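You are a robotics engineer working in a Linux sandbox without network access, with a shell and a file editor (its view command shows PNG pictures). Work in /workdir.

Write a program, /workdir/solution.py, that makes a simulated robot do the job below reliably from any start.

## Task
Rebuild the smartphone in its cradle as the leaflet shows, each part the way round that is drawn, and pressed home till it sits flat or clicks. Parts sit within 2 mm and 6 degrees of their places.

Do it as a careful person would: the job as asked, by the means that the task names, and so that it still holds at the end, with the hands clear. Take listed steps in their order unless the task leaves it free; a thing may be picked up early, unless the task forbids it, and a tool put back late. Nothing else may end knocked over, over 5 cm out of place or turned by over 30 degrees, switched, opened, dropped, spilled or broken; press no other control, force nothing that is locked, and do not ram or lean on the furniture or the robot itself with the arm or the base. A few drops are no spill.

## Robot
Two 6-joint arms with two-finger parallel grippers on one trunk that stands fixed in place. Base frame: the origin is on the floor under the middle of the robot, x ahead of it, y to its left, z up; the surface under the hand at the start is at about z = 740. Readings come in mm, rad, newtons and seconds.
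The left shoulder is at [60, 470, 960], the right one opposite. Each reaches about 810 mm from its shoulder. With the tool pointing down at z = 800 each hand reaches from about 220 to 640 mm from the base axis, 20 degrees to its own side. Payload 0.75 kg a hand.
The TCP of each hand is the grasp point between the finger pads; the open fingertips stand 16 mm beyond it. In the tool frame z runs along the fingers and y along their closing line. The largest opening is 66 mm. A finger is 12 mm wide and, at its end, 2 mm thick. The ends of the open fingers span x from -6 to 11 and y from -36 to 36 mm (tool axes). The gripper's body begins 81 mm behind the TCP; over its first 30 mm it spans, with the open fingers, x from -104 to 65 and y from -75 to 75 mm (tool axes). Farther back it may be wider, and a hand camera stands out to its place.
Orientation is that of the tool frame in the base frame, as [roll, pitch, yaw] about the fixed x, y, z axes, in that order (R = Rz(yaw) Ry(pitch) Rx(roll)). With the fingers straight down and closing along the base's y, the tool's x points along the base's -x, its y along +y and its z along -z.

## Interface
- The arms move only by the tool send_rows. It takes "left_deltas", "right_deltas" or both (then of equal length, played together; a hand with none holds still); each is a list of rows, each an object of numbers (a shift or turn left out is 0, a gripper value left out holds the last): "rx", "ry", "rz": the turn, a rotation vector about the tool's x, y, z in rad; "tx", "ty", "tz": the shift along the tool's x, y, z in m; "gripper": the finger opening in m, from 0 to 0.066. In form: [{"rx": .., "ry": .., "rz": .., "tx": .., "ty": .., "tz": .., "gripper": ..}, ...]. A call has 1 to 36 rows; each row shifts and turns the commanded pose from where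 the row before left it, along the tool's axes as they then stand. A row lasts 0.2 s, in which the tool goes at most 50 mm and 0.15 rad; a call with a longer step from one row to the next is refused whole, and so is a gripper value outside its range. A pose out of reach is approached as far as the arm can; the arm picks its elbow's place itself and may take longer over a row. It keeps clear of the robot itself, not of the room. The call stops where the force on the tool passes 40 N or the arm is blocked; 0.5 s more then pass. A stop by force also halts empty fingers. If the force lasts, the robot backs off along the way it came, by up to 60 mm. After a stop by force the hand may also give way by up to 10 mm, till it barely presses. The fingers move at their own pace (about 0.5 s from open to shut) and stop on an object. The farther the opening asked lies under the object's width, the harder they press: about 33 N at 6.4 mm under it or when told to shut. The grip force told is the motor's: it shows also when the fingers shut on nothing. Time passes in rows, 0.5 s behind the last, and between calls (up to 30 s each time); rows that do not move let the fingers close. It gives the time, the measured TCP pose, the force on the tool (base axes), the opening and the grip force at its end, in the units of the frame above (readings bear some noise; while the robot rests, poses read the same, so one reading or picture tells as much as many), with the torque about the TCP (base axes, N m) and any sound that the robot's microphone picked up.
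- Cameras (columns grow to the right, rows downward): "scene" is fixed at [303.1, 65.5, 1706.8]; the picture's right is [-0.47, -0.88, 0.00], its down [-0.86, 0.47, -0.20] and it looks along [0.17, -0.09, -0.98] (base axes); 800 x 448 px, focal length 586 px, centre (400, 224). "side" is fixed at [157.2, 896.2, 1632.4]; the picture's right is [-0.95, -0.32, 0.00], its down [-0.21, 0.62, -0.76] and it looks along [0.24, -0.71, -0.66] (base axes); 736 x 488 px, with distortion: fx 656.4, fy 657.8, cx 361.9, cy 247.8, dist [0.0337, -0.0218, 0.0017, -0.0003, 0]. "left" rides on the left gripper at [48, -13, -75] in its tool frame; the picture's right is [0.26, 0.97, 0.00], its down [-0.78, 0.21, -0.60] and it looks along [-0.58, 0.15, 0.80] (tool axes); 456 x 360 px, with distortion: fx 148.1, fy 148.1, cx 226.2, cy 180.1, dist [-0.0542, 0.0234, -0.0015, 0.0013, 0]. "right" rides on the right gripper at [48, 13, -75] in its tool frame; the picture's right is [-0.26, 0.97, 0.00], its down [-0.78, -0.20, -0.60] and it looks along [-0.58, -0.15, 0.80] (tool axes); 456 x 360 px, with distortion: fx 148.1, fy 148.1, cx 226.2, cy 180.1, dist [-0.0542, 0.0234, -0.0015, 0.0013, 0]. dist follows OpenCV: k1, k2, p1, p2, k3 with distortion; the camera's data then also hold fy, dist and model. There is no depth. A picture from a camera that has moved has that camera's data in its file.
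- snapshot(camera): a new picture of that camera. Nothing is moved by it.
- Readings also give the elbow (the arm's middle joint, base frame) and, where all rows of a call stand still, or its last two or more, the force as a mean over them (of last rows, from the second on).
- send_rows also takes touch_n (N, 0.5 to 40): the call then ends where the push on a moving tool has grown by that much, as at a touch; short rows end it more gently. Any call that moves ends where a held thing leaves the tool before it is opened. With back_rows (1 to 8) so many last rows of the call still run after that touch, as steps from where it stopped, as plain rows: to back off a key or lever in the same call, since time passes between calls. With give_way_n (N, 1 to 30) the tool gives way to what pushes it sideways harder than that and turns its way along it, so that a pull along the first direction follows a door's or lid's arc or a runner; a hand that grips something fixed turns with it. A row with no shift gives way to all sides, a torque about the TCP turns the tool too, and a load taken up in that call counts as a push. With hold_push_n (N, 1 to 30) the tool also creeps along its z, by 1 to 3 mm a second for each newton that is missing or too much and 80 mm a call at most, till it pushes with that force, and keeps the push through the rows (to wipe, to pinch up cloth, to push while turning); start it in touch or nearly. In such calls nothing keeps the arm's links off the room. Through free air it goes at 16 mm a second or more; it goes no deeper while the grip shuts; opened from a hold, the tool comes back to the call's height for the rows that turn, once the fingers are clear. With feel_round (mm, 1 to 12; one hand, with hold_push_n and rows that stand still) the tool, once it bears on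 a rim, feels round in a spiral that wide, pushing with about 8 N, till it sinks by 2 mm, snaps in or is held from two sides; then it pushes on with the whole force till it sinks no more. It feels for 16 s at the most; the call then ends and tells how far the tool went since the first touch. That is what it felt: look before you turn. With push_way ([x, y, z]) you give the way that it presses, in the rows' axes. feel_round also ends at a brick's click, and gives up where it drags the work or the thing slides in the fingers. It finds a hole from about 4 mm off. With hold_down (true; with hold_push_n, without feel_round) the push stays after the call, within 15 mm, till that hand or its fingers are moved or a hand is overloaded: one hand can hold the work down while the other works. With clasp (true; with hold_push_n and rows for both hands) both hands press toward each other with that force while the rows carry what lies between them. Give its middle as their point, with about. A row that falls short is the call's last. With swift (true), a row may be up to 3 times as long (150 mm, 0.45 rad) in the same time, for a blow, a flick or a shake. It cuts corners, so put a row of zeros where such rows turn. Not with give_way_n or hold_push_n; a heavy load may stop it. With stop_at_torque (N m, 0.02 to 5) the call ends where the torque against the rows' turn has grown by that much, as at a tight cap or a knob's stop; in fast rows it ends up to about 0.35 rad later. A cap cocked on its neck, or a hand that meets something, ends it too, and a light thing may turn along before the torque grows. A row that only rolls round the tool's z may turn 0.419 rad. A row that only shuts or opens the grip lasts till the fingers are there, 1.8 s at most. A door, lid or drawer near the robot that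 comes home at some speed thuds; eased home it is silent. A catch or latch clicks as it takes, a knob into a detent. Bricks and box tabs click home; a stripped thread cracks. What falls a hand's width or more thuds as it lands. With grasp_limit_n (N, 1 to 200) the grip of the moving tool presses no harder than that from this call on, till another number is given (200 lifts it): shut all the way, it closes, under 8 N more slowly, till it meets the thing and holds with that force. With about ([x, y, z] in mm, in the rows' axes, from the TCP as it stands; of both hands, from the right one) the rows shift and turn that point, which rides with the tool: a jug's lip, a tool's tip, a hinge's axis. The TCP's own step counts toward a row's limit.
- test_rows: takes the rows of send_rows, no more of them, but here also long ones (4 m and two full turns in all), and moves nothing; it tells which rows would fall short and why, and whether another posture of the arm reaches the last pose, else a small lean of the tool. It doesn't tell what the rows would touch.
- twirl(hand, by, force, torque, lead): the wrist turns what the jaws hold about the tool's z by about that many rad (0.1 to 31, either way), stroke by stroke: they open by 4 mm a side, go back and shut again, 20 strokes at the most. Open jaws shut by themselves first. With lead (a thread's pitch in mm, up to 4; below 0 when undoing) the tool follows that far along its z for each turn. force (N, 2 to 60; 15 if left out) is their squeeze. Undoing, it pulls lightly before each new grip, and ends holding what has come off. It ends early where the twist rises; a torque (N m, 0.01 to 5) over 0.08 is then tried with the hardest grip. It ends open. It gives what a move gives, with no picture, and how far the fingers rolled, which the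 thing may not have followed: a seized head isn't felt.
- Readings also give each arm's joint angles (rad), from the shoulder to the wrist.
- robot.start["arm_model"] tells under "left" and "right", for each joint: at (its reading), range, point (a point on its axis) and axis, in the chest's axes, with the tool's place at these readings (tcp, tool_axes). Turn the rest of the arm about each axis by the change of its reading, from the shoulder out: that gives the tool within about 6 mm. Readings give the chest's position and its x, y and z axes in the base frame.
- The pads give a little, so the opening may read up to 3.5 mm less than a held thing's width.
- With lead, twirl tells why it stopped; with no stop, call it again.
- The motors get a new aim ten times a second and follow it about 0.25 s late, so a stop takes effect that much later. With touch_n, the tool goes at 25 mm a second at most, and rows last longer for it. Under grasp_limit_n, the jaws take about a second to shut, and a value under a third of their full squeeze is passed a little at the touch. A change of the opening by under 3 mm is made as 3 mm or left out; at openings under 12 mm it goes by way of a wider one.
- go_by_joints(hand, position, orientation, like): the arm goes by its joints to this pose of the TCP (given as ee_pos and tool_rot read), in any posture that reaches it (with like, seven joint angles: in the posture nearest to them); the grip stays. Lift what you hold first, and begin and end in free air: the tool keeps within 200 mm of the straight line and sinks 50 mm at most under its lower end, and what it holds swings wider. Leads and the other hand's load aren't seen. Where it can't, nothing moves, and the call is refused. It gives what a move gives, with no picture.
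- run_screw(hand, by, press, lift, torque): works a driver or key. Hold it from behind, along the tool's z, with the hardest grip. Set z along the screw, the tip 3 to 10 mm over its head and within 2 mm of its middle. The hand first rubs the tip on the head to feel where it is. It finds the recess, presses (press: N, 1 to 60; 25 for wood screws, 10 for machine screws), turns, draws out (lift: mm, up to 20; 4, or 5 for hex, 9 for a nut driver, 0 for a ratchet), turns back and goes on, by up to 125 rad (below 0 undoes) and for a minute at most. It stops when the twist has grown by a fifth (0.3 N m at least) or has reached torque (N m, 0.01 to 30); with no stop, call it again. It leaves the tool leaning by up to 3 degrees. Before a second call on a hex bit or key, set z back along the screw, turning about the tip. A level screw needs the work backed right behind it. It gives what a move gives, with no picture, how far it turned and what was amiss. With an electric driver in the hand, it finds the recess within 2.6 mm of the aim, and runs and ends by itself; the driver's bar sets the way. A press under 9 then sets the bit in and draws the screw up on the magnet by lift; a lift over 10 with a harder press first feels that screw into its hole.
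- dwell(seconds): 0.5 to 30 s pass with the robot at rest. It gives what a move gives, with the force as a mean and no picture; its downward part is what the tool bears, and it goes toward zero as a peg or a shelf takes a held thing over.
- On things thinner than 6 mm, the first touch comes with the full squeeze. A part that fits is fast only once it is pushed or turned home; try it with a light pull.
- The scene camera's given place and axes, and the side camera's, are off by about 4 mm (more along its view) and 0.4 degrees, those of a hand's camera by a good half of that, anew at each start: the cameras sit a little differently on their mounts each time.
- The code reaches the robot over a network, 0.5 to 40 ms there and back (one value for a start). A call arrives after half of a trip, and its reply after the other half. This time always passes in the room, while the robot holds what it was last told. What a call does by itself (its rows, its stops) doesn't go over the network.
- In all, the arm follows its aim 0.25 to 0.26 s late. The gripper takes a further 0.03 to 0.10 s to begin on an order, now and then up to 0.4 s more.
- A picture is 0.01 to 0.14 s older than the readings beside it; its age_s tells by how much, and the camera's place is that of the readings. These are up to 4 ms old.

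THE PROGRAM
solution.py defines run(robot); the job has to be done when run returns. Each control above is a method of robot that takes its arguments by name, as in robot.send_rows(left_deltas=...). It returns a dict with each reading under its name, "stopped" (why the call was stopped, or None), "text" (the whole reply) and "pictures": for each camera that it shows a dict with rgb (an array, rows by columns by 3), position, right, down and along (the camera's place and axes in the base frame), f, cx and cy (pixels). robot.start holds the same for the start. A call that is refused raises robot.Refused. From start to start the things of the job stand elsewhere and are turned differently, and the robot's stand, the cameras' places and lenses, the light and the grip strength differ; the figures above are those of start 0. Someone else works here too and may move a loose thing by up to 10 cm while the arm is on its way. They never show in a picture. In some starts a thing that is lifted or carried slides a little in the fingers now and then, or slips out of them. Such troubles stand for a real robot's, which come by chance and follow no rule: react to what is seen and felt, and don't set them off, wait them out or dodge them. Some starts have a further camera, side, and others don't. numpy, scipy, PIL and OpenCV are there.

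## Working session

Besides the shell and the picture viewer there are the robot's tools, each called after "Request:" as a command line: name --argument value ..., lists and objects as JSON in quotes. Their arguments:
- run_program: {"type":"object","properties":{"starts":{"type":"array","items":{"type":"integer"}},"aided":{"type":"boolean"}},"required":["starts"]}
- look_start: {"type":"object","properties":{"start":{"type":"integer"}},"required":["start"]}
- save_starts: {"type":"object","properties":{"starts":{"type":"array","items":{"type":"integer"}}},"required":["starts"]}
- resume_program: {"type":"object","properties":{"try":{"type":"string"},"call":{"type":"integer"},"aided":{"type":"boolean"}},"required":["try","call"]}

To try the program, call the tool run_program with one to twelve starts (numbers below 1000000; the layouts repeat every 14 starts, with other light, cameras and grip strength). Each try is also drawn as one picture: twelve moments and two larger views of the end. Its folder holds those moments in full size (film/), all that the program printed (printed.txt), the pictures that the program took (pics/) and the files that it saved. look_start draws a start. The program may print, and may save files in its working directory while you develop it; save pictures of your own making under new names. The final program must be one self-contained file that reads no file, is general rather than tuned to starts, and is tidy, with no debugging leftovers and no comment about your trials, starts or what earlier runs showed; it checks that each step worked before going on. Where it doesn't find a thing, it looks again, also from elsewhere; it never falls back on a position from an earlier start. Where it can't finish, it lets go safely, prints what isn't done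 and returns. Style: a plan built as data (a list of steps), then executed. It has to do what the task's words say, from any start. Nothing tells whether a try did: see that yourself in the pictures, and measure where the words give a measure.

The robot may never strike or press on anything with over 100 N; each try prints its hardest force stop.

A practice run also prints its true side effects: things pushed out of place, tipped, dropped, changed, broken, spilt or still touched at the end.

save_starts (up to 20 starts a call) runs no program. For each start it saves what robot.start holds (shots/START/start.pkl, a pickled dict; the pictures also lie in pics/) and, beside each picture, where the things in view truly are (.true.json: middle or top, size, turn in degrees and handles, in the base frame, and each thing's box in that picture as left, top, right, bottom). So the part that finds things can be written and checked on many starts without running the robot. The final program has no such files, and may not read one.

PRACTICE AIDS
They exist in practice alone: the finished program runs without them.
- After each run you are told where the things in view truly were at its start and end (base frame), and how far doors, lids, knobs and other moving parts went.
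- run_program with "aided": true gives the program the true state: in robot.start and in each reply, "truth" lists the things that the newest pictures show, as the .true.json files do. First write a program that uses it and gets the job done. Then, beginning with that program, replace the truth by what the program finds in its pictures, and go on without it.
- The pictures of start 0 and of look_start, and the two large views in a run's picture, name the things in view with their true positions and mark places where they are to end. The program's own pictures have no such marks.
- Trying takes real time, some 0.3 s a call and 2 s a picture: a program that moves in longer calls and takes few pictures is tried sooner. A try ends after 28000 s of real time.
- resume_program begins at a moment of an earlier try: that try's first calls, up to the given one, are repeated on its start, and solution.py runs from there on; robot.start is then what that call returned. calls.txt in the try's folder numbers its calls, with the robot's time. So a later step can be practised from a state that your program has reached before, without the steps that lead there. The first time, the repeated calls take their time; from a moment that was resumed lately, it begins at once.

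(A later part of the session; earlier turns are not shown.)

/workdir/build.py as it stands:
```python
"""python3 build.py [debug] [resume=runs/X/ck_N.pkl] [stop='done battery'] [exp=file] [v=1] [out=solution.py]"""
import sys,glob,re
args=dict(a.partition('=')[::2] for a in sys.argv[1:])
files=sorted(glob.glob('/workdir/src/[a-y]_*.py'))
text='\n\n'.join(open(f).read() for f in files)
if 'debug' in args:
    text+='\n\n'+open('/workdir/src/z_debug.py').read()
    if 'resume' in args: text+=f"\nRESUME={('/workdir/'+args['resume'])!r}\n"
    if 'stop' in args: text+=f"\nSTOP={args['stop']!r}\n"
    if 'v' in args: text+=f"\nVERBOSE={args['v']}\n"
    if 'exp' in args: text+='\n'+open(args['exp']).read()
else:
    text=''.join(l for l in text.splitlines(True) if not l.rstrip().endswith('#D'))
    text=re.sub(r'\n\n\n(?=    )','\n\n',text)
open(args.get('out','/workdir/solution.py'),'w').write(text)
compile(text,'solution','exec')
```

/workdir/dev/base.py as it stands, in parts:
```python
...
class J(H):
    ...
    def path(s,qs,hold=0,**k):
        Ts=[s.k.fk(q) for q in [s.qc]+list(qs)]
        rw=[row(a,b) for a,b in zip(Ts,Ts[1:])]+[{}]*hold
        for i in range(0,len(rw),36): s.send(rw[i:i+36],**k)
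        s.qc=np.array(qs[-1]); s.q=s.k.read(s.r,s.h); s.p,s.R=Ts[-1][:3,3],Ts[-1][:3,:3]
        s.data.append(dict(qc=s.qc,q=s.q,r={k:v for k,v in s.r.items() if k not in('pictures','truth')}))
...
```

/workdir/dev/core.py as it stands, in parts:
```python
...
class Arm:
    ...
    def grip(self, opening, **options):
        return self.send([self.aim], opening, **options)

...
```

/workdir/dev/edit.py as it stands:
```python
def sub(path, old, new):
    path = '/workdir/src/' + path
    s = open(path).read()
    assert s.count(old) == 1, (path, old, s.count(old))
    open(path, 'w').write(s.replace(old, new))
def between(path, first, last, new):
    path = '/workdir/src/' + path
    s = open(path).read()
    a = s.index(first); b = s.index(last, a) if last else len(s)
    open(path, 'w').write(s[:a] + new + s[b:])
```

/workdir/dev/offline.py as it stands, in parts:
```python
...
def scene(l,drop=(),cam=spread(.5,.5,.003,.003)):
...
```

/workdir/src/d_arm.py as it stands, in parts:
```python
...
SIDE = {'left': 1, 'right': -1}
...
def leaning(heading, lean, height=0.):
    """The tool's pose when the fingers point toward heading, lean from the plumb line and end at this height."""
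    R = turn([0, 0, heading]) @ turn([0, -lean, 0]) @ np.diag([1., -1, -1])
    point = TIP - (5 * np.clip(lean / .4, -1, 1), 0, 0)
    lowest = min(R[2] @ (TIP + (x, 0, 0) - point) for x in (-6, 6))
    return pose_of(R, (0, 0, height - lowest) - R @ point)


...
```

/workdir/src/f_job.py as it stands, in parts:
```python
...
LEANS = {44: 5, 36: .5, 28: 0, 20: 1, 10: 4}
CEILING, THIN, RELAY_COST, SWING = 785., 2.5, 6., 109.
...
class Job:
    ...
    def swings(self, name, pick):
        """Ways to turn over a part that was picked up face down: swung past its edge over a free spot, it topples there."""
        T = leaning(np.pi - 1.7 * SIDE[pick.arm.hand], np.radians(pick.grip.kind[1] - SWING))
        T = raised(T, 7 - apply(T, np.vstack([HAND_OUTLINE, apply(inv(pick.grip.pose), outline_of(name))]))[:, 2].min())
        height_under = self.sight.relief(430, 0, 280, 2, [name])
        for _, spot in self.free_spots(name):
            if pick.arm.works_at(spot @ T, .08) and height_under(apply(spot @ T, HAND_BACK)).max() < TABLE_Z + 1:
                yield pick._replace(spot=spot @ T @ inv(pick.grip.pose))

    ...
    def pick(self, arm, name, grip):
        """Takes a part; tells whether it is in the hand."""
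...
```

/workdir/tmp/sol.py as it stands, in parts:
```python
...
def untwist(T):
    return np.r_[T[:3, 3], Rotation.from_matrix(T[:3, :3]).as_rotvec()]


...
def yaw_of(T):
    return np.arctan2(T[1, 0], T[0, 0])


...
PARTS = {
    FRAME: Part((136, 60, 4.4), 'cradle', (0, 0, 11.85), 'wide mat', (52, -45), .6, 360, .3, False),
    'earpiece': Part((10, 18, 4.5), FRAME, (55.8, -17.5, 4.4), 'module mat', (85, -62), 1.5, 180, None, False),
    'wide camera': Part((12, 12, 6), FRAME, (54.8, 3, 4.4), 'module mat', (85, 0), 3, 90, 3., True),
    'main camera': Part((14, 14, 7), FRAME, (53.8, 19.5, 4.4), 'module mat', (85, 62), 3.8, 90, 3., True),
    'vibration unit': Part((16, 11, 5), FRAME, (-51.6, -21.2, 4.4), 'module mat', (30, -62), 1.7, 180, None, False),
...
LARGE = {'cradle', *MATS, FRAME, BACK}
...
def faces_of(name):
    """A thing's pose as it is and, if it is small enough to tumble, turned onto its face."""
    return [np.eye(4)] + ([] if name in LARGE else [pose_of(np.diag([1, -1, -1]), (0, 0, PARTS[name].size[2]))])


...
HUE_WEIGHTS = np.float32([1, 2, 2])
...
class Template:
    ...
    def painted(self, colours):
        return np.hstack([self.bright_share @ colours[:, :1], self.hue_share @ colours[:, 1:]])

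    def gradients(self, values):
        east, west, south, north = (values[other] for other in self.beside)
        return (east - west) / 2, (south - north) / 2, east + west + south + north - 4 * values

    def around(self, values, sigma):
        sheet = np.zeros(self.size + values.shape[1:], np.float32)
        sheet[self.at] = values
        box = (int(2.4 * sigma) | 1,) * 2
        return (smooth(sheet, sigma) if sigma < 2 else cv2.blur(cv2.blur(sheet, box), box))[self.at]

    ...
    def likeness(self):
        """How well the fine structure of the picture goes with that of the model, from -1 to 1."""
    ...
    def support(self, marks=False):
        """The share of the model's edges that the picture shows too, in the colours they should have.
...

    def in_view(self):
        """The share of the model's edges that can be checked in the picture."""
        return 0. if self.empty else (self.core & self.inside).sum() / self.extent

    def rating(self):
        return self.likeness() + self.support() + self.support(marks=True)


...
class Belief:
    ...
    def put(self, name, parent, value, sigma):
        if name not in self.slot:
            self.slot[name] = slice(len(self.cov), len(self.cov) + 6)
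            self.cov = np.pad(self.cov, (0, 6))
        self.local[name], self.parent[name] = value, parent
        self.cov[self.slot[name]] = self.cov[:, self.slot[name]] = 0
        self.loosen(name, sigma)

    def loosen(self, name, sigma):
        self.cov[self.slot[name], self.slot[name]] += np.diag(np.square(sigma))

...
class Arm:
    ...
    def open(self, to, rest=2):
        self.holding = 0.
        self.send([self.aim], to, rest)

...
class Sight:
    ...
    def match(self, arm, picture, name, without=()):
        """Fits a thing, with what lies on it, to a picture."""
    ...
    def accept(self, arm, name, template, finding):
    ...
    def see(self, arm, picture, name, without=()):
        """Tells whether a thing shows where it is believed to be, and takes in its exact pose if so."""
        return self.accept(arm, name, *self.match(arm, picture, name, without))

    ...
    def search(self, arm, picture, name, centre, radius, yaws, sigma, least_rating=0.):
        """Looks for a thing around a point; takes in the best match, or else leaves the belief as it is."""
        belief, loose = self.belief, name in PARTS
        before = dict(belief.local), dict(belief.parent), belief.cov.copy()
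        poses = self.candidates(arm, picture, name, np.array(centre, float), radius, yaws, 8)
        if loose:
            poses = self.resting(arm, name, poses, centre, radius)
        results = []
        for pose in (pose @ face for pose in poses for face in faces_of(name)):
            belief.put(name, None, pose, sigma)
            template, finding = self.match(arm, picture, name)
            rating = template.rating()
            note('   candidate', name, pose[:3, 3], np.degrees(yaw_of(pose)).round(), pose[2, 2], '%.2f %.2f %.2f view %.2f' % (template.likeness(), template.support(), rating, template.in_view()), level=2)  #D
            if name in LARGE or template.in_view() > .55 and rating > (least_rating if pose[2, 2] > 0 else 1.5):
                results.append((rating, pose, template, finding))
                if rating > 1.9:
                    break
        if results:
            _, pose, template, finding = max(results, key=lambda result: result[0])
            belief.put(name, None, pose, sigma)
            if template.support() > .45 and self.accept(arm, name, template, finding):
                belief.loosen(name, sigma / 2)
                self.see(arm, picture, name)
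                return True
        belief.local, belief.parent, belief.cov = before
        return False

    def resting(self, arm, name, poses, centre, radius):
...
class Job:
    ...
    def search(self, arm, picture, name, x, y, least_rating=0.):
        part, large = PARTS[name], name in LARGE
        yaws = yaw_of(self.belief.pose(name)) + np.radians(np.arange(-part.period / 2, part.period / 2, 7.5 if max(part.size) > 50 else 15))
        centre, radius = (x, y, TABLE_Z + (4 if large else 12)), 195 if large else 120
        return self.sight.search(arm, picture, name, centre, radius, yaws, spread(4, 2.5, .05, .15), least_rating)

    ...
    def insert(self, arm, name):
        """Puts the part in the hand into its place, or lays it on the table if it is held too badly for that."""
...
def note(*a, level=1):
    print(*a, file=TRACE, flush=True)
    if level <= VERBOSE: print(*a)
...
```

```bash
cd /workdir && cat > tmp/ed.py <<'EOF'
from edit import *
between('c_match.py', "    def in_view(self):", "    def rating(self):", '''    def in_view(self, contrast):
        """The share of the model's edges that the picture could show, with at least this contrast."""
        if self.empty:
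            return 0.
        slope = self.around(np.square(np.hstack(self.gradients(self.painted(self.nominal) * HUE_WEIGHTS)[:2])).sum(1), 1.5)
        return (self.core & self.inside & (slope >= contrast ** 2)).sum() / self.extent

''')
between('e_sight.py', "        results = []\n", "        belief.local, belief.parent, belief.cov = before", '''        results = []
        for pose in (pose @ face for pose in poses for face in faces_of(name)):
            upright = pose[2, 2] > 0
            doubt = sigma if upright else sigma * (1, 1, .25, .1, .1, 1)
            belief.put(name, None, pose, doubt)
            template, finding = self.match(arm, picture, name)
            rating = template.rating()
            note('   candidate', name, pose[:3, 3], np.degrees(yaw_of(pose)).round(), upright, '%.2f %.2f %.2f view %.2f %.2f' % (template.likeness(), template.support(), rating, template.in_view(0), template.in_view(5)), level=2)  #D
            if name in LARGE or template.in_view(0 if upright else 5) > .55 and rating > (least_rating if upright else 1.5):
                results.append((rating, pose, doubt, template, finding))
                if rating > 1.9:
                    break
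        if results:
            _, pose, doubt, template, finding = max(results, key=lambda result: result[0])
            belief.put(name, None, pose, doubt)
            if template.support() > .45 and self.accept(arm, name, template, finding):
                belief.loosen(name, doubt / 2)
                self.see(arm, picture, name)
                return True
''')
EOF
PYTHONPATH=dev python3 tmp/ed.py && cat > tmp/fp2.py <<'EOF'
import sys; sys.path.insert(0,'/workdir/dev')
from offline import *
import sol
run,name=sys.argv[1:3]
L=pickle.load(open(f'runs/{run}/log.pkl','rb'))
sol.VERBOSE=2
for i in map(int,sys.argv[3:]):
    s,arm,p=scene(L[i]); job=Job.__new__(Job); job.belief=s.belief; job.sight=s
    x,y=s.belief.pose(arm.tool)[:2,3]
    print('pic',i); r=job.search(arm,p,name,x+15,y,1.8); print(r,untwist(s.belief.pose(name)))
EOF
python3 tmp/fp2.py 064_start60 'speaker cover' 44 47 49 50 | cut -c1-130 | grep -vE "True 0\.[0-8]|False 0\.[0-6]"; python3 tmp/fp2.py 064_start65 'main board' 45 | cut -c1-130 | tail -6
```

```text
pic 44
   candidate speaker cover [401.57  24.53 740.01] 98.0 True 0.93 0.60 1.30 view 1.00 1.00
   candidate speaker cover [401.57  24.53 741.51] 98.0 False 0.97 0.82 1.80 view 1.00 1.00
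   candidate speaker cover [394.4   23.63 740.01] 98.0 True 0.93 0.60 1.30 view 1.00 1.00
   candidate speaker cover [394.4   23.63 741.51] 98.0 False 0.97 0.82 1.79 view 1.00 1.00
   candidate speaker cover [408.73  25.42 740.01] 98.0 True 0.93 0.60 1.29 view 1.00 1.00
   candidate speaker cover [408.73  25.42 741.51] 98.0 False 0.97 0.82 1.80 view 1.00 1.00
   candidate speaker cover [387.23  22.73 741.51] 98.0 False 0.97 0.82 1.79 view 1.00 1.00
   candidate speaker cover [415.9   26.32 741.51] 98.0 False 0.97 0.82 1.80 view 1.00 1.00
   candidate speaker cover [461.13  23.19 747.66] 173.0 False 0.88 0.70 1.56 view 0.72 0.60
   candidate speaker cover [461.13  -9.58 747.66] -180.0 False 0.87 0.66 1.52 view 0.64 0.54
   see l speaker cover   like 0.97 sup 0.82 shift [ -0.04 -14.36   1.31] [  3.   2. -33.] chi 3.9 blur 0.68
   see l speaker cover   like 0.97 sup 0.82 shift [-0.07  0.02  0.28] [-0.  1. -0.] chi 0.6 blur 0.55
True [402.28  24.15 740.59  -2.02  -2.4   -0.  ]
pic 47
   candidate speaker cover [398.37  23.61 741.51] 100.0 False 0.97 0.85 1.82 view 1.00 1.00
   candidate speaker cover [405.41  25.37 741.51] 100.0 False 0.97 0.85 1.82 view 1.00 1.00
   candidate speaker cover [391.33  22.73 741.51] 100.0 False 0.97 0.85 1.82 view 1.00 1.00
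   candidate speaker cover [412.45  26.25 741.51] 100.0 False 0.97 0.85 1.82 view 1.00 1.00
   candidate speaker cover [460.36 -20.72 747.68] 175.0 False 0.91 0.75 1.65 view 0.72 0.64
   candidate speaker cover [462.05  23.31 747.69] 175.0 False 0.88 0.74 1.61 view 0.70 0.58
   candidate speaker cover [384.29  21.85 741.51] 100.0 False 0.97 0.85 1.82 view 1.00 1.00
   see l speaker cover   like 0.97 sup 0.85 shift [ -0.18 -12.64   0.96] [ 2.  1. -0.] chi 3.3 blur 0.55
   see l speaker cover   like 0.97 sup 0.85 shift [-0.03  0.    0.25] [-0.  0.  0.] chi 0.5 blur 0.55
True [400.45  23.95 740.78  -2.03  -2.4   -0.  ]
pic 49
   candidate speaker cover [398.63  23.98 740.01] 98.0 True 0.93 0.65 1.35 view 1.00 1.00
   candidate speaker cover [398.63  23.98 741.51] 98.0 False 0.98 0.87 1.86 view 1.00 1.00
   candidate speaker cover [405.97  24.9  741.51] 98.0 False 0.98 0.88 1.86 view 1.00 1.00
   candidate speaker cover [391.29  23.06 740.01] 98.0 True 0.93 0.65 1.35 view 1.00 1.00
   candidate speaker cover [391.29  23.06 741.51] 98.0 False 0.98 0.87 1.86 view 1.00 1.00
   candidate speaker cover [413.31  26.73 741.51] 98.0 False 0.98 0.88 1.86 view 1.00 1.00
   candidate speaker cover [398.63  24.9  740.01] -97.0 True 0.93 0.65 1.35 view 1.00 1.00
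   candidate speaker cover [398.63  24.9  741.51] -97.0 False 0.98 0.88 1.86 view 1.00 1.00
   candidate speaker cover [405.97  23.98 740.01] -97.0 True 0.93 0.65 1.34 view 1.00 1.00
   candidate speaker cover [405.97  23.98 741.51] -97.0 False 0.98 0.87 1.86 view 1.00 1.00
   candidate speaker cover [383.96  22.14 741.51] 98.0 False 0.98 0.87 1.86 view 1.00 1.00
   candidate speaker cover [550.17  15.5  746.3 ] -105.0 True 0.90 0.20 0.85 view 1.00 0.64
   candidate speaker cover [550.17  15.5  747.8 ] -105.0 False 0.98 0.44 1.41 view 0.97 0.34
   see r speaker cover   like 0.98 sup 0.88 shift [ 0.49 -6.38  0.92] [ -1.  -1. -36.] chi 2.0 blur 0.76
   see r speaker cover   like 0.98 sup 0.87 shift [ 0.2  -0.05  0.32] [-0. -2. -0.] chi 0.8 blur 0.66
True [399.55  24.96 740.78   2.03   2.4   -0.  ]
pic 50
   candidate speaker cover [398.6   25.02 741.51] 99.0 False 0.98 0.90 1.88 view 1.00 1.00
   candidate speaker cover [405.94  25.93 740.01] 99.0 True 0.95 0.65 1.37 view 1.00 1.00
   candidate speaker cover [405.94  25.93 741.51] 99.0 False 0.98 0.90 1.88 view 1.00 1.00
   candidate speaker cover [391.26  24.1  741.51] 99.0 False 0.98 0.90 1.88 view 1.00 1.00
   candidate speaker cover [413.28  27.77 740.01] 99.0 True 0.95 0.65 1.37 view 1.00 1.00
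   candidate speaker cover [413.28  27.77 741.51] 99.0 False 0.98 0.90 1.88 view 1.00 1.00
   candidate speaker cover [459.65 -19.66 747.72] 174.0 False 0.75 0.71 1.45 view 0.68 0.56
   candidate speaker cover [513.52  40.44 747.78] 84.0 False 0.95 0.72 1.67 view 0.75 0.48
   candidate speaker cover [461.41  23.66 747.73] 174.0 False 0.90 0.73 1.62 view 0.74 0.65
   candidate speaker cover [383.92  22.26 741.51] 99.0 False 0.98 0.90 1.88 view 1.00 1.00
   see r speaker cover   like 0.98 sup 0.90 shift [ 0.32 16.28  1.03] [-1. -0. -2.] chi 4.2 blur 0.55
   see r speaker cover   like 0.98 sup 0.90 shift [0.01 0.06 0.28] [-0. -0. -0.] chi 0.5 blur 0.58
True [399.51  25.24 740.68   2.03   2.4   -0.  ]
   candidate main board [347.05  50.88 742.01] 83.0 False 0.92 0.87 1.79 view 1.00 0.99
   candidate main board [374.29  49.17 740.01] -90.0 True 0.83 0.52 1.18 view 1.00 0.99
   candidate main board [374.29  49.17 742.01] -90.0 False 0.92 0.87 1.79 view 1.00 0.99
   see l main board      like 0.92 sup 0.87 shift [-6.6   3.21 -2.16] [  -1.    1. -400.] chi 4.2 blur 1.33
   see l main board      like 0.92 sup 0.87 shift [-0.07 -0.06 -0.85] [ 0.  1. -1.] chi 1.4 blur 1.37
True [359.57  49.69 743.88   2.09  -2.35   0.  ]
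```

```bash
cd /workdir && cat > tmp/ed.py <<'EOF'
from edit import *
sub('e_sight.py', """            if name in LARGE or template.in_view(0 if upright else 5) > .55 and rating > (least_rating if upright else 1.5):
""", """            contrast, share, least = (0, .55, least_rating) if upright else (5, .75, 1.5)
            if name in LARGE or template.in_view(contrast) > share and rating > least:
""")
EOF
PYTHONPATH=dev python3 tmp/ed.py && sed -i "s/^NAMES = .*/NAMES = ['speaker cover', BOARD, 'battery']/" tmp/x4.py && python3 build.py debug exp=tmp/x4.py v=-1
```

```text
(no output)
```

Request:
run_program --starts '[60,68]' --aided true

```text
start 60: the program ran to its end; ended at 716 s after 284 calls; force stops 0; side effects: none; picture: runs/065_start60/film.png
truly, at the start (base frame, mm): screen frame middle [570.0, 149.0, 756.0], turned -84.0 degrees; earpiece middle [553.0, -305.0, 755.0], turned -104.0 degrees; loudspeaker middle [530.0, -172.0, 756.0], turned -104.0 degrees; vibration unit middle [500.0, -292.0, 756.0], turned -104.0 degrees; main board middle [434.0, 136.0, 755.0], turned -84.0 degrees; flat battery pack middle [425.0, 225.0, 756.0], turned -84.0 degrees; main camera middle [583.0, -185.0, 756.0], turned -104.0 degrees; wide camera middle [568.0, -245.0, 756.0], turned -104.0 degrees; charging socket block middle [515.0, -232.0, 756.0], turned -104.0 degrees; chip shield middle [470.0, -184.0, 754.0], turned -104.0 degrees; card reader middle [453.0, -252.0, 754.0], turned -104.0 degrees; board cover middle [417.0, -161.0, 754.0], turned -104.0 degrees; speaker cover middle [395.0, -248.0, 754.0], turned -104.0 degrees; back cover middle [534.0, 320.0, 748.0], turned 64.0 degrees; wide parts mat middle [514.0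, 189.0, 746.0], turned -84.0 degrees; module mat middle [486.0, -224.0, 746.0], turned -104.0 degrees
truly, at the end (base frame, mm): screen frame middle [570.0, 149.0, 756.0], turned -84.0 degrees; earpiece middle [553.0, -305.0, 755.0], turned -104.0 degrees; loudspeaker middle [530.0, -172.0, 756.0], turned -104.0 degrees; vibration unit middle [500.0, -292.0, 756.0], turned -104.0 degrees; main board middle [437.0, 135.0, 755.0], turned -83.0 degrees; flat battery pack middle [427.0, 221.0, 756.0], turned -84.0 degrees; main camera middle [583.0, -185.0, 756.0], turned -104.0 degrees; wide camera middle [568.0, -245.0, 756.0], turned -104.0 degrees; charging socket block middle [515.0, -232.0, 756.0], turned -104.0 degrees; chip shield middle [470.0, -184.0, 754.0], turned -104.0 degrees; card reader middle [453.0, -252.0, 754.0], turned -104.0 degrees; board cover middle [417.0, -161.0, 754.0], turned -104.0 degrees; speaker cover middle [411.0, 19.0, 741.0], turned 173.0 degrees; back cover middle [535.0, 320.0, 748.0], turned 64.0 degrees; wide parts mat middle [514.0, 189.0, 746.0], turned -84.0 degrees; wide plug middle [354.0, -508.0, 744.0], turned -90.0 degrees
TURN speaker cover right (2, 44) before 1 after -1 [399.   5.] [([399.0, 4.0, 741.0], 180)]
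TURN speaker cover left (0, 36) before -1 after -1 [404.   6.] [([407.0, 4.0, 741.0], 180)]
TURN speaker cover right (2, 36) before -1 after -1 [408. -31.] [([411.0, -34.0, 741.0], 180)]
TURN speaker cover left (0, 36) before -1 after -1 [408.  23.] [([411.0, 19.0, 741.0], 180)]
TURN main board left (0, 44) before 1 after -1 [401. -31.] [([403.0, -35.0, 742.0], 180)]
TURN main board left (2, 44) before -1 after -1 [393. -30.] [([395.0, -35.0, 742.0], 180)]
TURN main board right (2, 44) before -1 after 1 [377.   3.] [([379.0, -1.0, 742.0], 0)]
TURN battery left (1, 44) before 1 after -1 [404. -25.] [([406.0, -29.0, 743.0], 180)]
TURN battery left (3, 44) before -1 after -1 [404. -24.] [([406.0, -29.0, 743.0], 180)]
TURN battery right (1, 44) before -1 after 1 [382.   6.] [([384.0, 2.0, 744.0], 2)]
END calls 284 pictures 51 cpu 129

start 68: the program ran to its end; ended at 567 s after 233 calls; force stops 0; side effects: none; picture: runs/065_start68/film.png
truly, at the start (base frame, mm): screen frame middle [522.0, 228.0, 756.0], turned -100.0 degrees; earpiece middle [538.0, -220.0, 755.0], turned -104.0 degrees; loudspeaker middle [515.0, -86.0, 756.0], turned -104.0 degrees; vibration unit middle [484.0, -206.0, 756.0], turned -104.0 degrees; main board middle [387.0, 252.0, 755.0], turned -100.0 degrees; flat battery pack middle [403.0, 340.0, 756.0], turned -100.0 degrees; main camera middle [568.0, -100.0, 756.0], turned -104.0 degrees; wide camera middle [553.0, -160.0, 756.0], turned -104.0 degrees; charging socket block middle [500.0, -146.0, 756.0], turned -104.0 degrees; chip shield middle [455.0, -99.0, 754.0], turned -104.0 degrees; card reader middle [438.0, -167.0, 754.0], turned -104.0 degrees; board cover middle [402.0, -75.0, 754.0], turned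 -104.0 degrees; speaker cover middle [380.0, -162.0, 754.0], turned -104.0 degrees; back cover middle [548.0, 383.0, 749.0], turned -79.0 degrees; module mat middle [470.0, -139.0, 746.0], turned -104.0 degrees; wide parts mat middle [479.0, 281.0, 746.0], turned -100.0 degrees
truly, at the end (base frame, mm): screen frame middle [522.0, 227.0, 756.0], turned -100.0 degrees; earpiece middle [538.0, -220.0, 755.0], turned -104.0 degrees; loudspeaker middle [515.0, -86.0, 756.0], turned -104.0 degrees; vibration unit middle [484.0, -206.0, 756.0], turned -104.0 degrees; main board middle [388.0, 252.0, 755.0], turned -100.0 degrees; flat battery pack middle [404.0, 341.0, 756.0], turned -100.0 degrees; main camera middle [568.0, -100.0, 756.0], turned -104.0 degrees; wide camera middle [553.0, -160.0, 756.0], turned -104.0 degrees; charging socket block middle [500.0, -146.0, 756.0], turned -104.0 degrees; chip shield middle [455.0, -99.0, 754.0], turned -104.0 degrees; card reader middle [438.0, -167.0, 754.0], turned -104.0 degrees; board cover middle [402.0, -75.0, 754.0], turned -104.0 degrees; speaker cover middle [388.0, 154.0, 741.0], turned 169.0 degrees; back cover middle [548.0, 383.0, 749.0], turned -79.0 degrees; wide parts mat middle [479.0, 281.0, 746.0], turned -100.0 degrees; wide plug middle [355.0, -458.0, 744.0], turned -90.0 degrees
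TURN speaker cover right (2, 44) before 1 after -1 [378. 100.] [([380.0, 94.0, 741.0], 180)]
TURN speaker cover left (0, 36) before -1 after -1 [406. 101.] [([408.0, 91.0, 741.0], 180)]
TURN speaker cover right (2, 36) before -1 after -1 [388.  68.] [([390.0, 60.0, 741.0], 180)]
TURN speaker cover left (0, 36) before -1 after -1 [404.  84.] [([409.0, 75.0, 741.0], 180)]
TURN main board left (2, 44) before 1 after -1 [402.  53.] [([407.0, 44.0, 742.0], 180)]
TURN main board left (0, 44) before -1 after 1 [394.  49.] [([399.0, 40.0, 742.0], 0)]
TURN battery left (1, 44) before 1 after -1 [402.  53.] [([407.0, 43.0, 743.0], 180)]
TURN battery left (3, 44) before -1 after 1 [403.  58.] [([408.0, 49.0, 743.0], 0)]
END calls 233 pictures 46 cpu 105
```

```bash
cd /workdir && for r in 065_start60 065_start68; do grep -E "^LEG|shut|CK|OFFSET|NEWS|TURN" runs/$r/trace.txt | cut -c1-170 | awk '/TURN main board/{exit} {print}' | head -34; echo; done
```

```text
LEG speaker cover right cost -38.4 heading 180 lean 44 to [399.36  24.94   1.11]
   OFFSET speaker cover [-162.56 -376.38   -9.61   -0.37    0.91 -348.19]
   OFFSET speaker cover [-162.55 -376.38   -9.61    0.06    1.07 -348.07]
   shut [ 0.32 -0.29 -0.02] width 54.1 of 55
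CK 20 held speaker cover t=59 truth [396.0, -249.0, 781.0] yaw -104.0 tilt 2 [780.0, 783.0]
   OFFSET speaker cover [ -126.94  -105.47    16.4   1433.57 -1444.09  1049.54]
TURN speaker cover right (2, 44) before 1 after -1 [399.   5.] [([399.0, 4.0, 741.0], 180)]
LEG speaker cover left cost -35.3 heading 0 lean -36 to [399.72 -42.14  -1.46]
   OFFSET speaker cover [ -132.08  -127.1    -22.14  2245.1  -2193.93    -4.74]
   OFFSET speaker cover [ -132.22  -127.09   -21.68  2245.32 -2192.01    -8.17]
   shut [-0.48  0.39 -0.3 ] width 54.1 of 55
CK 41 held speaker cover t=113 truth [397.0, 7.0, 764.0] yaw 7.0 tilt 180 [763.0, 765.0]
   OFFSET speaker cover [ -132.53  -175.47    36.34  1097.97   863.31 -1544.2 ]
TURN speaker cover left (0, 36) before -1 after -1 [404.   6.] [([407.0, 4.0, 741.0], 180)]
LEG speaker cover right cost -35.3 heading -180 lean -36 to [399.72  22.14  -1.24]
   OFFSET speaker cover [ -124.3   -127.84   -21.49  1738.14 -2612.      -2.89]
   OFFSET speaker cover [ -124.42  -128.     -21.24  1739.03 -2610.74    -4.44]
   shut [-0.12 -0.71 -0.51] width 54.1 of 55
CK 68 held speaker cover t=176 truth [406.0, 1.0, 767.0] yaw 163.0 tilt 179 [765.0, 768.0]
   OFFSET speaker cover [ -124.07  -110.75    33.43  -949.39  -976.87 -1336.61]
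TURN speaker cover right (2, 36) before -1 after -1 [408. -31.] [([411.0, -34.0, 741.0], 180)]
LEG speaker cover left cost -35.3 heading 0 lean -36 to [399.72 -42.14  -1.46]
   OFFSET speaker cover [ -124.12  -166.06   -21.74 -2266.34  2173.89     2.41]
   OFFSET speaker cover [ -124.18  -165.97   -21.4  -2266.49  2174.99     3.38]
   shut [ 1.29  0.53 -0.26] width 54.1 of 55
CK 93 held speaker cover t=238 truth [408.0, -31.0, 762.0] yaw 8.0 tilt 179 [761.0, 763.0]
   OFFSET speaker cover [ -134.01  -177.57    32.96  1088.17   876.18 -1532.51]
TURN speaker cover left (0, 36) before -1 after -1 [408.  23.] [([411.0, 19.0, 741.0], 180)]
LEG main board left cost -38.5 heading 0 lean 44 to [399.32 -45.22   0.95]
   OFFSET main board [-168.65   -0.27   -4.34    0.08   -0.6     3.46]
   OFFSET main board [-168.64   -0.32   -4.3    -0.07    0.06    5.36]
   shut [0.35 0.8  0.33] width 52.5 of 53
CK 116 held main board t=295 truth [432.0, 139.0, 783.0] yaw -84.0 tilt 1 [781.0, 785.0]
   OFFSET main board [ -222.05  -181.96    24.17 -1269.    1579.23   888.78]

LEG speaker cover right cost -38.4 heading 180 lean 44 to [379.36 124.94   1.11]
   OFFSET speaker cover [ -20.68 -406.75  -10.02    2.17    1.21  -73.42]
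   OFFSET speaker cover [ -20.68 -406.77  -10.01    2.98    1.34  -73.55]
   shut [-0.86 -0.54 -1.09] width 53.9 of 55
CK 25 held speaker cover t=65 truth [379.0, -163.0, 781.0] yaw -104.0 tilt 3 [779.0, 783.0]
   OFFSET speaker cover [  -70.86  -135.14    12.87  1666.64 -1240.85  1264.34]
TURN speaker cover right (2, 44) before 1 after -1 [378. 100.] [([380.0, 94.0, 741.0], 180)]
LEG speaker cover left cost -35.4 heading 0 lean -36 to [399.72  37.86  -1.46]
   OFFSET speaker cover [  -64.59  -157.28   -21.82 -2556.94  1823.42     2.63]
   OFFSET speaker cover [  -64.67  -157.18   -21.41 -2557.04  1823.05     3.8 ]
   shut [-0.09  0.27  0.02] width 54.0 of 55
CK 47 held speaker cover t=118 truth [379.0, 95.0, 767.0] yaw 9.0 tilt 179 [766.0, 768.0]
   OFFSET speaker cover [  -29.45  -213.47    33.61   943.51   984.48 -1303.64]
TURN speaker cover left (0, 36) before -1 after -1 [406. 101.] [([408.0, 91.0, 741.0], 180)]
LEG speaker cover right cost -35.3 heading -180 lean -36 to [379.72 122.14  -1.24]
   OFFSET speaker cover [  -36.36  -153.93   -22.5   2271.27 -2169.66    -2.79]
   OFFSET speaker cover [  -36.25  -154.14   -21.84  2269.52 -2166.33    -4.2 ]
   shut [ 1.38 -0.64 -0.49] width 54.0 of 55
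CK 72 held speaker cover t=177 truth [407.0, 90.0, 765.0] yaw 172.0 tilt 179 [764.0, 766.0]
   OFFSET speaker cover [  -63.81  -137.14    34.3   -783.43 -1067.41 -1102.76]
TURN speaker cover right (2, 36) before -1 after -1 [388.  68.] [([390.0, 60.0, 741.0], 180)]
LEG speaker cover left cost -35.4 heading 0 lean -36 to [399.72  37.86  -1.46]
   OFFSET speaker cover [  -48.27  -188.51   -21.66 -2545.51  1838.16     1.1 ]
   OFFSET speaker cover [  -48.31  -188.49   -21.58 -2546.11  1837.04     0.54]
   shut [-0.46  0.8  -0.08] width 54.0 of 55
CK 94 held speaker cover t=231 truth [390.0, 61.0, 766.0] yaw 8.0 tilt 180 [765.0, 767.0]
   OFFSET speaker cover [  -29.52  -218.68    34.84   928.36   983.09 -1299.85]
TURN speaker cover left (0, 36) before -1 after -1 [404.  84.] [([409.0, 75.0, 741.0], 180)]
LEG main board left cost -38.5 heading 180 lean 44 to [399.32  34.78  -1.11]
   OFFSET main board [-168.33   -0.01   -4.32    0.16    0.34   -1.2 ]
   OFFSET main board [-168.29    0.     -4.22   -0.02    0.52   -3.38]
   shut [-1.2   0.43  0.29] width 52.4 of 53
CK 116 held main board t=292 truth [386.0, 253.0, 781.0] yaw -100.0 tilt 0 [778.0, 783.0]
   OFFSET main board [ -112.89  -217.79    24.94 -1408.96 -1474.75 -1020.7 ]
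```

```bash
cd /workdir && cat > tmp/ed.py <<'EOF'
from edit import *
sub('f_job.py', """        T = leaning(np.pi - 1.7 * SIDE[pick.arm.hand], np.radians(pick.grip.kind[1] - SWING))
""", """        lean = max(LEANS) if PARTS[name].size[2] < THIN else pick.grip.kind[1]
        T = leaning(np.pi - 1.7 * SIDE[pick.arm.hand], np.radians(lean - SWING))
""")
EOF
PYTHONPATH=dev python3 tmp/ed.py && sed -i "s/^NAMES = .*/NAMES = ['speaker cover', 'board cover']/" tmp/x4.py && python3 build.py debug exp=tmp/x4.py v=-1
```

```text
(no output)
```

Request:
run_program --starts '[60,68]' --aided true

```text
start 60: the program ran to its end; ended at 327 s after 146 calls; force stops 0; side effects: none; picture: runs/066_start60/film.png
truly, at the start (base frame, mm): screen frame middle [570.0, 149.0, 756.0], turned -84.0 degrees; earpiece middle [553.0, -305.0, 755.0], turned -104.0 degrees; loudspeaker middle [530.0, -172.0, 756.0], turned -104.0 degrees; vibration unit middle [500.0, -292.0, 756.0], turned -104.0 degrees; main board middle [434.0, 136.0, 755.0], turned -84.0 degrees; flat battery pack middle [425.0, 225.0, 756.0], turned -84.0 degrees; main camera middle [583.0, -185.0, 756.0], turned -104.0 degrees; wide camera middle [568.0, -245.0, 756.0], turned -104.0 degrees; charging socket block middle [515.0, -232.0, 756.0], turned -104.0 degrees; chip shield middle [470.0, -184.0, 754.0], turned -104.0 degrees; card reader middle [453.0, -252.0, 754.0], turned -104.0 degrees; board cover middle [417.0, -161.0, 754.0], turned -104.0 degrees; speaker cover middle [395.0, -248.0, 754.0], turned -104.0 degrees; back cover middle [534.0, 320.0, 748.0], turned 64.0 degrees; wide parts mat middle [514.0, 189.0, 746.0], turned -84.0 degrees; module mat middle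 [486.0, -224.0, 746.0], turned -104.0 degrees
truly, at the end (base frame, mm): screen frame middle [570.0, 149.0, 756.0], turned -84.0 degrees; earpiece middle [553.0, -305.0, 755.0], turned -104.0 degrees; loudspeaker middle [530.0, -172.0, 756.0], turned -104.0 degrees; vibration unit middle [500.0, -292.0, 756.0], turned -104.0 degrees; main board middle [434.0, 136.0, 755.0], turned -84.0 degrees; flat battery pack middle [425.0, 225.0, 756.0], turned -84.0 degrees; main camera middle [583.0, -185.0, 756.0], turned -104.0 degrees; wide camera middle [568.0, -245.0, 756.0], turned -104.0 degrees; charging socket block middle [515.0, -232.0, 756.0], turned -104.0 degrees; chip shield middle [470.0, -184.0, 754.0], turned -104.0 degrees; card reader middle [453.0, -252.0, 754.0], turned -104.0 degrees; board cover middle [417.0, -161.0, 754.0], turned -104.0 degrees; speaker cover middle [395.0, -246.0, 754.0], turned -104.0 degrees; back cover middle [534.0, 320.0, 748.0], turned 64.0 degrees; module mat middle [486.0, -224.0, 746.0], turned -104.0 degrees; wide parts mat middle [514.0, 189.0, 746.0], turned -84.0 degrees
TURN speaker cover right (2, 44) before 1 after -1 [399.  26.] [([398.0, 21.0, 741.0], 180)]
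TURN speaker cover left (0, 36) before -1 after 1 [401. -29.] [([401.0, -36.0, 741.0], 0)]
TURN board cover right (0, 44) before 1 after -1 [402.  25.] [([403.0, 19.0, 741.0], 180)]
TURN board cover left (2, 36) before -1 after 1 [400. -27.] [([401.0, -34.0, 741.0], 0)]
END calls 146 pictures 26 cpu 35

start 68: the program ran to its end; ended at 329 s after 147 calls; force stops 0; side effects: none; picture: runs/066_start68/film.png
truly, at the start (base frame, mm): screen frame middle [522.0, 228.0, 756.0], turned -100.0 degrees; earpiece middle [538.0, -220.0, 755.0], turned -104.0 degrees; loudspeaker middle [515.0, -86.0, 756.0], turned -104.0 degrees; vibration unit middle [484.0, -206.0, 756.0], turned -104.0 degrees; main board middle [387.0, 252.0, 755.0], turned -100.0 degrees; flat battery pack middle [403.0, 340.0, 756.0], turned -100.0 degrees; main camera middle [568.0, -100.0, 756.0], turned -104.0 degrees; wide camera middle [553.0, -160.0, 756.0], turned -104.0 degrees; charging socket block middle [500.0, -146.0, 756.0], turned -104.0 degrees; chip shield middle [455.0, -99.0, 754.0], turned -104.0 degrees; card reader middle [438.0, -167.0, 754.0], turned -104.0 degrees; board cover middle [402.0, -75.0, 754.0], turned -104.0 degrees; speaker cover middle [380.0, -162.0, 754.0], turned -104.0 degrees; back cover middle [548.0, 383.0, 749.0], turned -79.0 degrees; module mat middle [470.0, -139.0, 746.0], turned -104.0 degrees; wide parts mat middle [479.0, 281.0, 746.0], turned -100.0 degrees
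truly, at the end (base frame, mm): screen frame middle [522.0, 228.0, 756.0], turned -100.0 degrees; earpiece middle [538.0, -220.0, 755.0], turned -104.0 degrees; loudspeaker middle [515.0, -86.0, 756.0], turned -104.0 degrees; vibration unit middle [484.0, -206.0, 756.0], turned -104.0 degrees; main board middle [387.0, 252.0, 755.0], turned -100.0 degrees; flat battery pack middle [403.0, 340.0, 756.0], turned -100.0 degrees; main camera middle [568.0, -100.0, 756.0], turned -104.0 degrees; wide camera middle [553.0, -160.0, 756.0], turned -104.0 degrees; charging socket block middle [500.0, -146.0, 756.0], turned -104.0 degrees; chip shield middle [455.0, -99.0, 754.0], turned -104.0 degrees; card reader middle [438.0, -167.0, 754.0], turned -104.0 degrees; board cover middle [401.0, -77.0, 754.0], turned -104.0 degrees; speaker cover middle [381.0, -162.0, 754.0], turned -104.0 degrees; back cover middle [548.0, 383.0, 749.0], turned -79.0 degrees; module mat middle [470.0, -139.0, 746.0], turned -104.0 degrees; wide plug middle [355.0, -458.0, 744.0], turned -90.0 degrees
TURN speaker cover right (2, 44) before 1 after -1 [385. 107.] [([380.0, 100.0, 741.0], 180)]
TURN speaker cover left (0, 36) before -1 after 1 [401.  47.] [([396.0, 38.0, 741.0], 0)]
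TURN board cover left (0, 44) before 1 after -1 [400.  53.] [([394.0, 44.0, 741.0], 180)]
TURN board cover left (0, 36) before -1 after 1 [399.  50.] [([394.0, 40.0, 741.0], 0)]
END calls 147 pictures 26 cpu 34
```

```bash
cd /workdir && rm -rf tmp/src_066 && cp -r src tmp/src_066 && python3 build.py && wc solution.py && grep -n "note(\|checkpoint(\|log_\|#D" solution.py | head
```

```text
 1600 10551 85159 solution.py
```

Request:
run_program --starts '[70,71]'

```text
start 70: the program ran to its end; ended at 866 s after 514 calls; force stops 0; side effects: none; picture: runs/067_start70/film.png
truly, at the start (base frame, mm): screen frame middle [553.0, 212.0, 756.0], turned -92.0 degrees; earpiece middle [559.0, -226.0, 755.0], turned -86.0 degrees; loudspeaker middle [496.0, -106.0, 756.0], turned -86.0 degrees; vibration unit middle [504.0, -230.0, 756.0], turned -86.0 degrees; main board middle [416.0, 217.0, 755.0], turned -92.0 degrees; flat battery pack middle [420.0, 307.0, 756.0], turned -92.0 degrees; main camera middle [551.0, -103.0, 756.0], turned -86.0 degrees; wide camera middle [555.0, -164.0, 756.0], turned -86.0 degrees; charging socket block middle [500.0, -168.0, 756.0], turned -86.0 degrees; chip shield middle [443.0, -137.0, 754.0], turned -86.0 degrees; card reader middle [447.0, -207.0, 754.0], turned -86.0 degrees; board cover middle [385.0, -131.0, 754.0], turned -86.0 degrees; speaker cover middle [391.0, -220.0, 754.0], turned -86.0 degrees; back cover middle [400.0, 62.0, 744.0], turned 5.0 degrees; module mat middle [470.0, -170.0, 746.0], turned -86.0 degrees; wide plug middle [354.0, -458.0, 744.0], turned -90.0 degrees
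truly, at the end (base frame, mm): screen frame middle [540.0, 45.0, 761.0], turned -90.0 degrees; earpiece middle [596.0, 28.0, 764.0], turned -90.0 degrees; loudspeaker middle [488.0, 61.0, 765.0], turned -90.0 degrees; vibration unit middle [488.0, 24.0, 765.0], turned -90.0 degrees; main board middle [572.0, 45.0, 764.0], turned -90.0 degrees; flat battery pack middle [420.0, 307.0, 756.0], turned -92.0 degrees; main camera middle [594.0, 65.0, 766.0], turned -90.0 degrees; wide camera middle [595.0, 48.0, 765.0], turned -91.0 degrees; charging socket block middle [488.0, 40.0, 765.0], turned -90.0 degrees; chip shield middle [434.0, -142.0, 753.0], turned 90.0 degrees; card reader middle [572.0, 31.0, 766.0], turned -90.0 degrees; board cover middle [385.0, -131.0, 754.0], turned -86.0 degrees; speaker cover middle [391.0, -220.0, 754.0], turned -86.0 degrees; back cover middle [400.0, 62.0, 744.0], turned 5.0 degrees; wide plug middle [354.0, -458.0, 744.0], turned -90.0 degrees; wide parts mat middle [503.0, 259.0, 746.0], turned -92.0 degrees
Stopped: the chip shield could not be fitted. Not fitted: chip shield, battery, speaker cover, board cover, back cover

start 71: the program ran to its end; ended at 1258 s after 758 calls; force stops 0; side effects: none; picture: runs/067_start71/film.png
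truly, at the start (base frame, mm): screen frame middle [525.0, 181.0, 756.0], turned -90.0 degrees; earpiece middle [600.0, -229.0, 755.0], turned -86.0 degrees; loudspeaker middle [536.0, -109.0, 756.0], turned -86.0 degrees; vibration unit middle [545.0, -233.0, 756.0], turned -86.0 degrees; main board middle [388.0, 181.0, 755.0], turned -90.0 degrees; flat battery pack middle [388.0, 271.0, 756.0], turned -90.0 degrees; main camera middle [591.0, -105.0, 756.0], turned -86.0 degrees; wide camera middle [595.0, -167.0, 756.0], turned -86.0 degrees; charging socket block middle [540.0, -171.0, 756.0], turned -86.0 degrees; chip shield middle [483.0, -140.0, 754.0], turned -86.0 degrees; card reader middle [488.0, -210.0, 754.0], turned -86.0 degrees; board cover middle [425.0, -134.0, 754.0], turned -86.0 degrees; speaker cover middle [432.0, -224.0, 754.0], turned -86.0 degrees; back cover middle [562.0, 311.0, 750.0], turned 135.0 degrees; module mat middle [510.0, -173.0, 746.0], turned -86.0 degrees; wide plug middle [355.0, -458.0, 744.0], turned -90.0 degrees
truly, at the end (base frame, mm): screen frame middle [540.0, 45.0, 761.0], turned -90.0 degrees; earpiece middle [596.0, 27.0, 764.0], turned -90.0 degrees; loudspeaker middle [489.0, 61.0, 765.0], turned -90.0 degrees; vibration unit middle [489.0, 24.0, 765.0], turned -90.0 degrees; main board middle [572.0, 45.0, 764.0], turned -90.0 degrees; flat battery pack middle [529.0, 45.0, 765.0], turned -90.0 degrees; main camera middle [594.0, 65.0, 766.0], turned -89.0 degrees; wide camera middle [595.0, 48.0, 765.0], turned -90.0 degrees; charging socket block middle [488.0, 39.0, 765.0], turned -89.0 degrees; chip shield middle [572.0, 56.0, 766.0], turned -91.0 degrees; card reader middle [572.0, 31.0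, 766.0], turned -90.0 degrees; board cover middle [572.0, 45.0, 768.0], turned -91.0 degrees; speaker cover middle [488.0, 45.0, 768.0], turned -90.0 degrees; back cover middle [540.0, 45.0, 766.0], turned -90.0 degrees; wide plug middle [355.0, -458.0, 744.0], turned -90.0 degrees; wide parts mat middle [473.0, 226.0, 746.0], turned -90.0 degrees
```

```bash
cd /workdir && ls runs/067_start70 runs/067_start70/film; ls runs/067_start70/pics | wc -l; tail -100 runs/067_start70/calls.txt | cut -c1-150 | awk 'NR%4==0' | head -40
```

```text
runs/067_start70:
calls.txt
film
film.png
pics
printed.txt
solution.py

runs/067_start70/film:
00_0s.png
01_43s.png
02_68s.png
03_105s.png
04_152s.png
05_215s.png
06_270s.png
07_373s.png
08_514s.png
09_670s.png
10_746s.png
11_866s.png
242
418 700.9 s send_rows
422 707.2 s snapshot
426 712.3 s send_rows
430 719.2 s send_rows
434 726.0 s send_rows
438 732.2 s snapshot
442 737.9 s send_rows
446 746.3 s snapshot
450 750.4 s snapshot
454 756.7 s send_rows
458 763.8 s send_rows
462 770.2 s send_rows
466 776.0 s send_rows
470 781.4 s snapshot
474 787.1 s snapshot
478 795.4 s send_rows
482 800.4 s send_rows
486 806.0 s snapshot
490 811.8 s snapshot
494 817.4 s snapshot
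498 826.0 s send_rows
502 830.7 s send_rows
506 837.5 s send_rows
510 850.7 s send_rows
514 866.0 s send_rows
```

View /workdir/runs/067_start70/film.png

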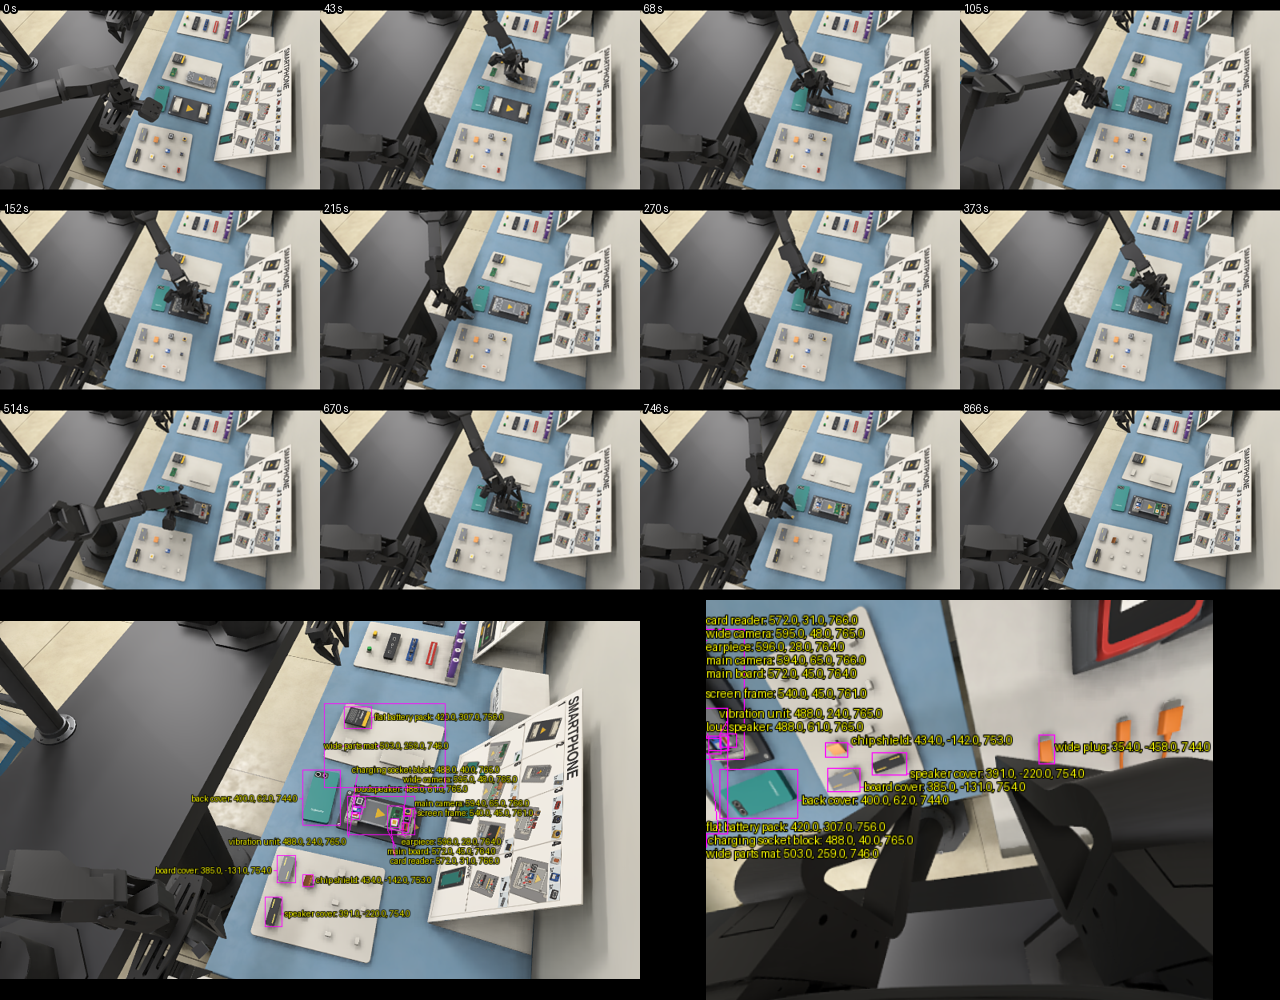

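```bash
cd /workdir && ls runs/067_start70/pics | grep png | tail -16; sed -n '470,514p' runs/067_start70/calls.txt | cut -c1-100 | tr '\n' ';'; python3 - <<'EOF'
import cv2,glob,numpy as np
fs=sorted(glob.glob('/workdir/runs/067_start70/pics/*.png'))[-9:]
ims=[cv2.putText(cv2.imread(f),f[-14:],(5,20),0,.6,(0,255,255),2) for f in fs]
cv2.imwrite('/workdir/tmp/v.png',np.vstack([np.hstack(ims[i:i+3]) for i in (0,3,6)]))
EOF
```

```text
498_left.png
501_left.png
512_left.png
514_left.png
521_left.png
523_left.png
526_left.png
536_left.png
538_left.png
540_left.png
542_left.png
544_left.png
546_left.png
549_right.png
552_right.png
565_right.png
470 781.4 s snapshot;471 784.2 s send_rows;472 784.2 s snapshot;473 787.1 s send_rows;474 787.1 s snapshot;475 790.3 s send_rows;476 792.0 s send_rows;477 793.7 s send_rows;478 795.4 s send_rows;479 797.1 s send_rows;480 798.2 s send_rows;481 799.1 s send_rows;482 800.4 s send_rows;483 803.2 s send_rows;484 803.2 s snapshot;485 806.0 s send_rows;486 806.0 s snapshot;487 809.1 s send_rows;488 809.1 s snapshot;489 811.8 s send_rows;490 811.8 s snapshot;491 814.6 s send_rows;492 814.6 s snapshot;493 817.4 s send_rows;494 817.4 s snapshot;495 820.6 s send_rows;496 823.7 s send_rows;497 823.7 s snapshot;498 826.0 s send_rows;499 827.7 s send_rows;500 827.7 s snapshot;501 829.0 s send_rows;502 830.7 s send_rows;503 832.4 s send_rows;504 834.1 s send_rows;505 835.8 s send_rows;506 837.5 s send_rows;507 839.4 s send_rows;508 841.1 s send_rows;509 842.5 s send_rows;510 850.7 s send_rows;511 853.2 s send_rows;512 853.2 s snapshot;513 862.7 s send_rows;514 866.0 s send_rows;
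```

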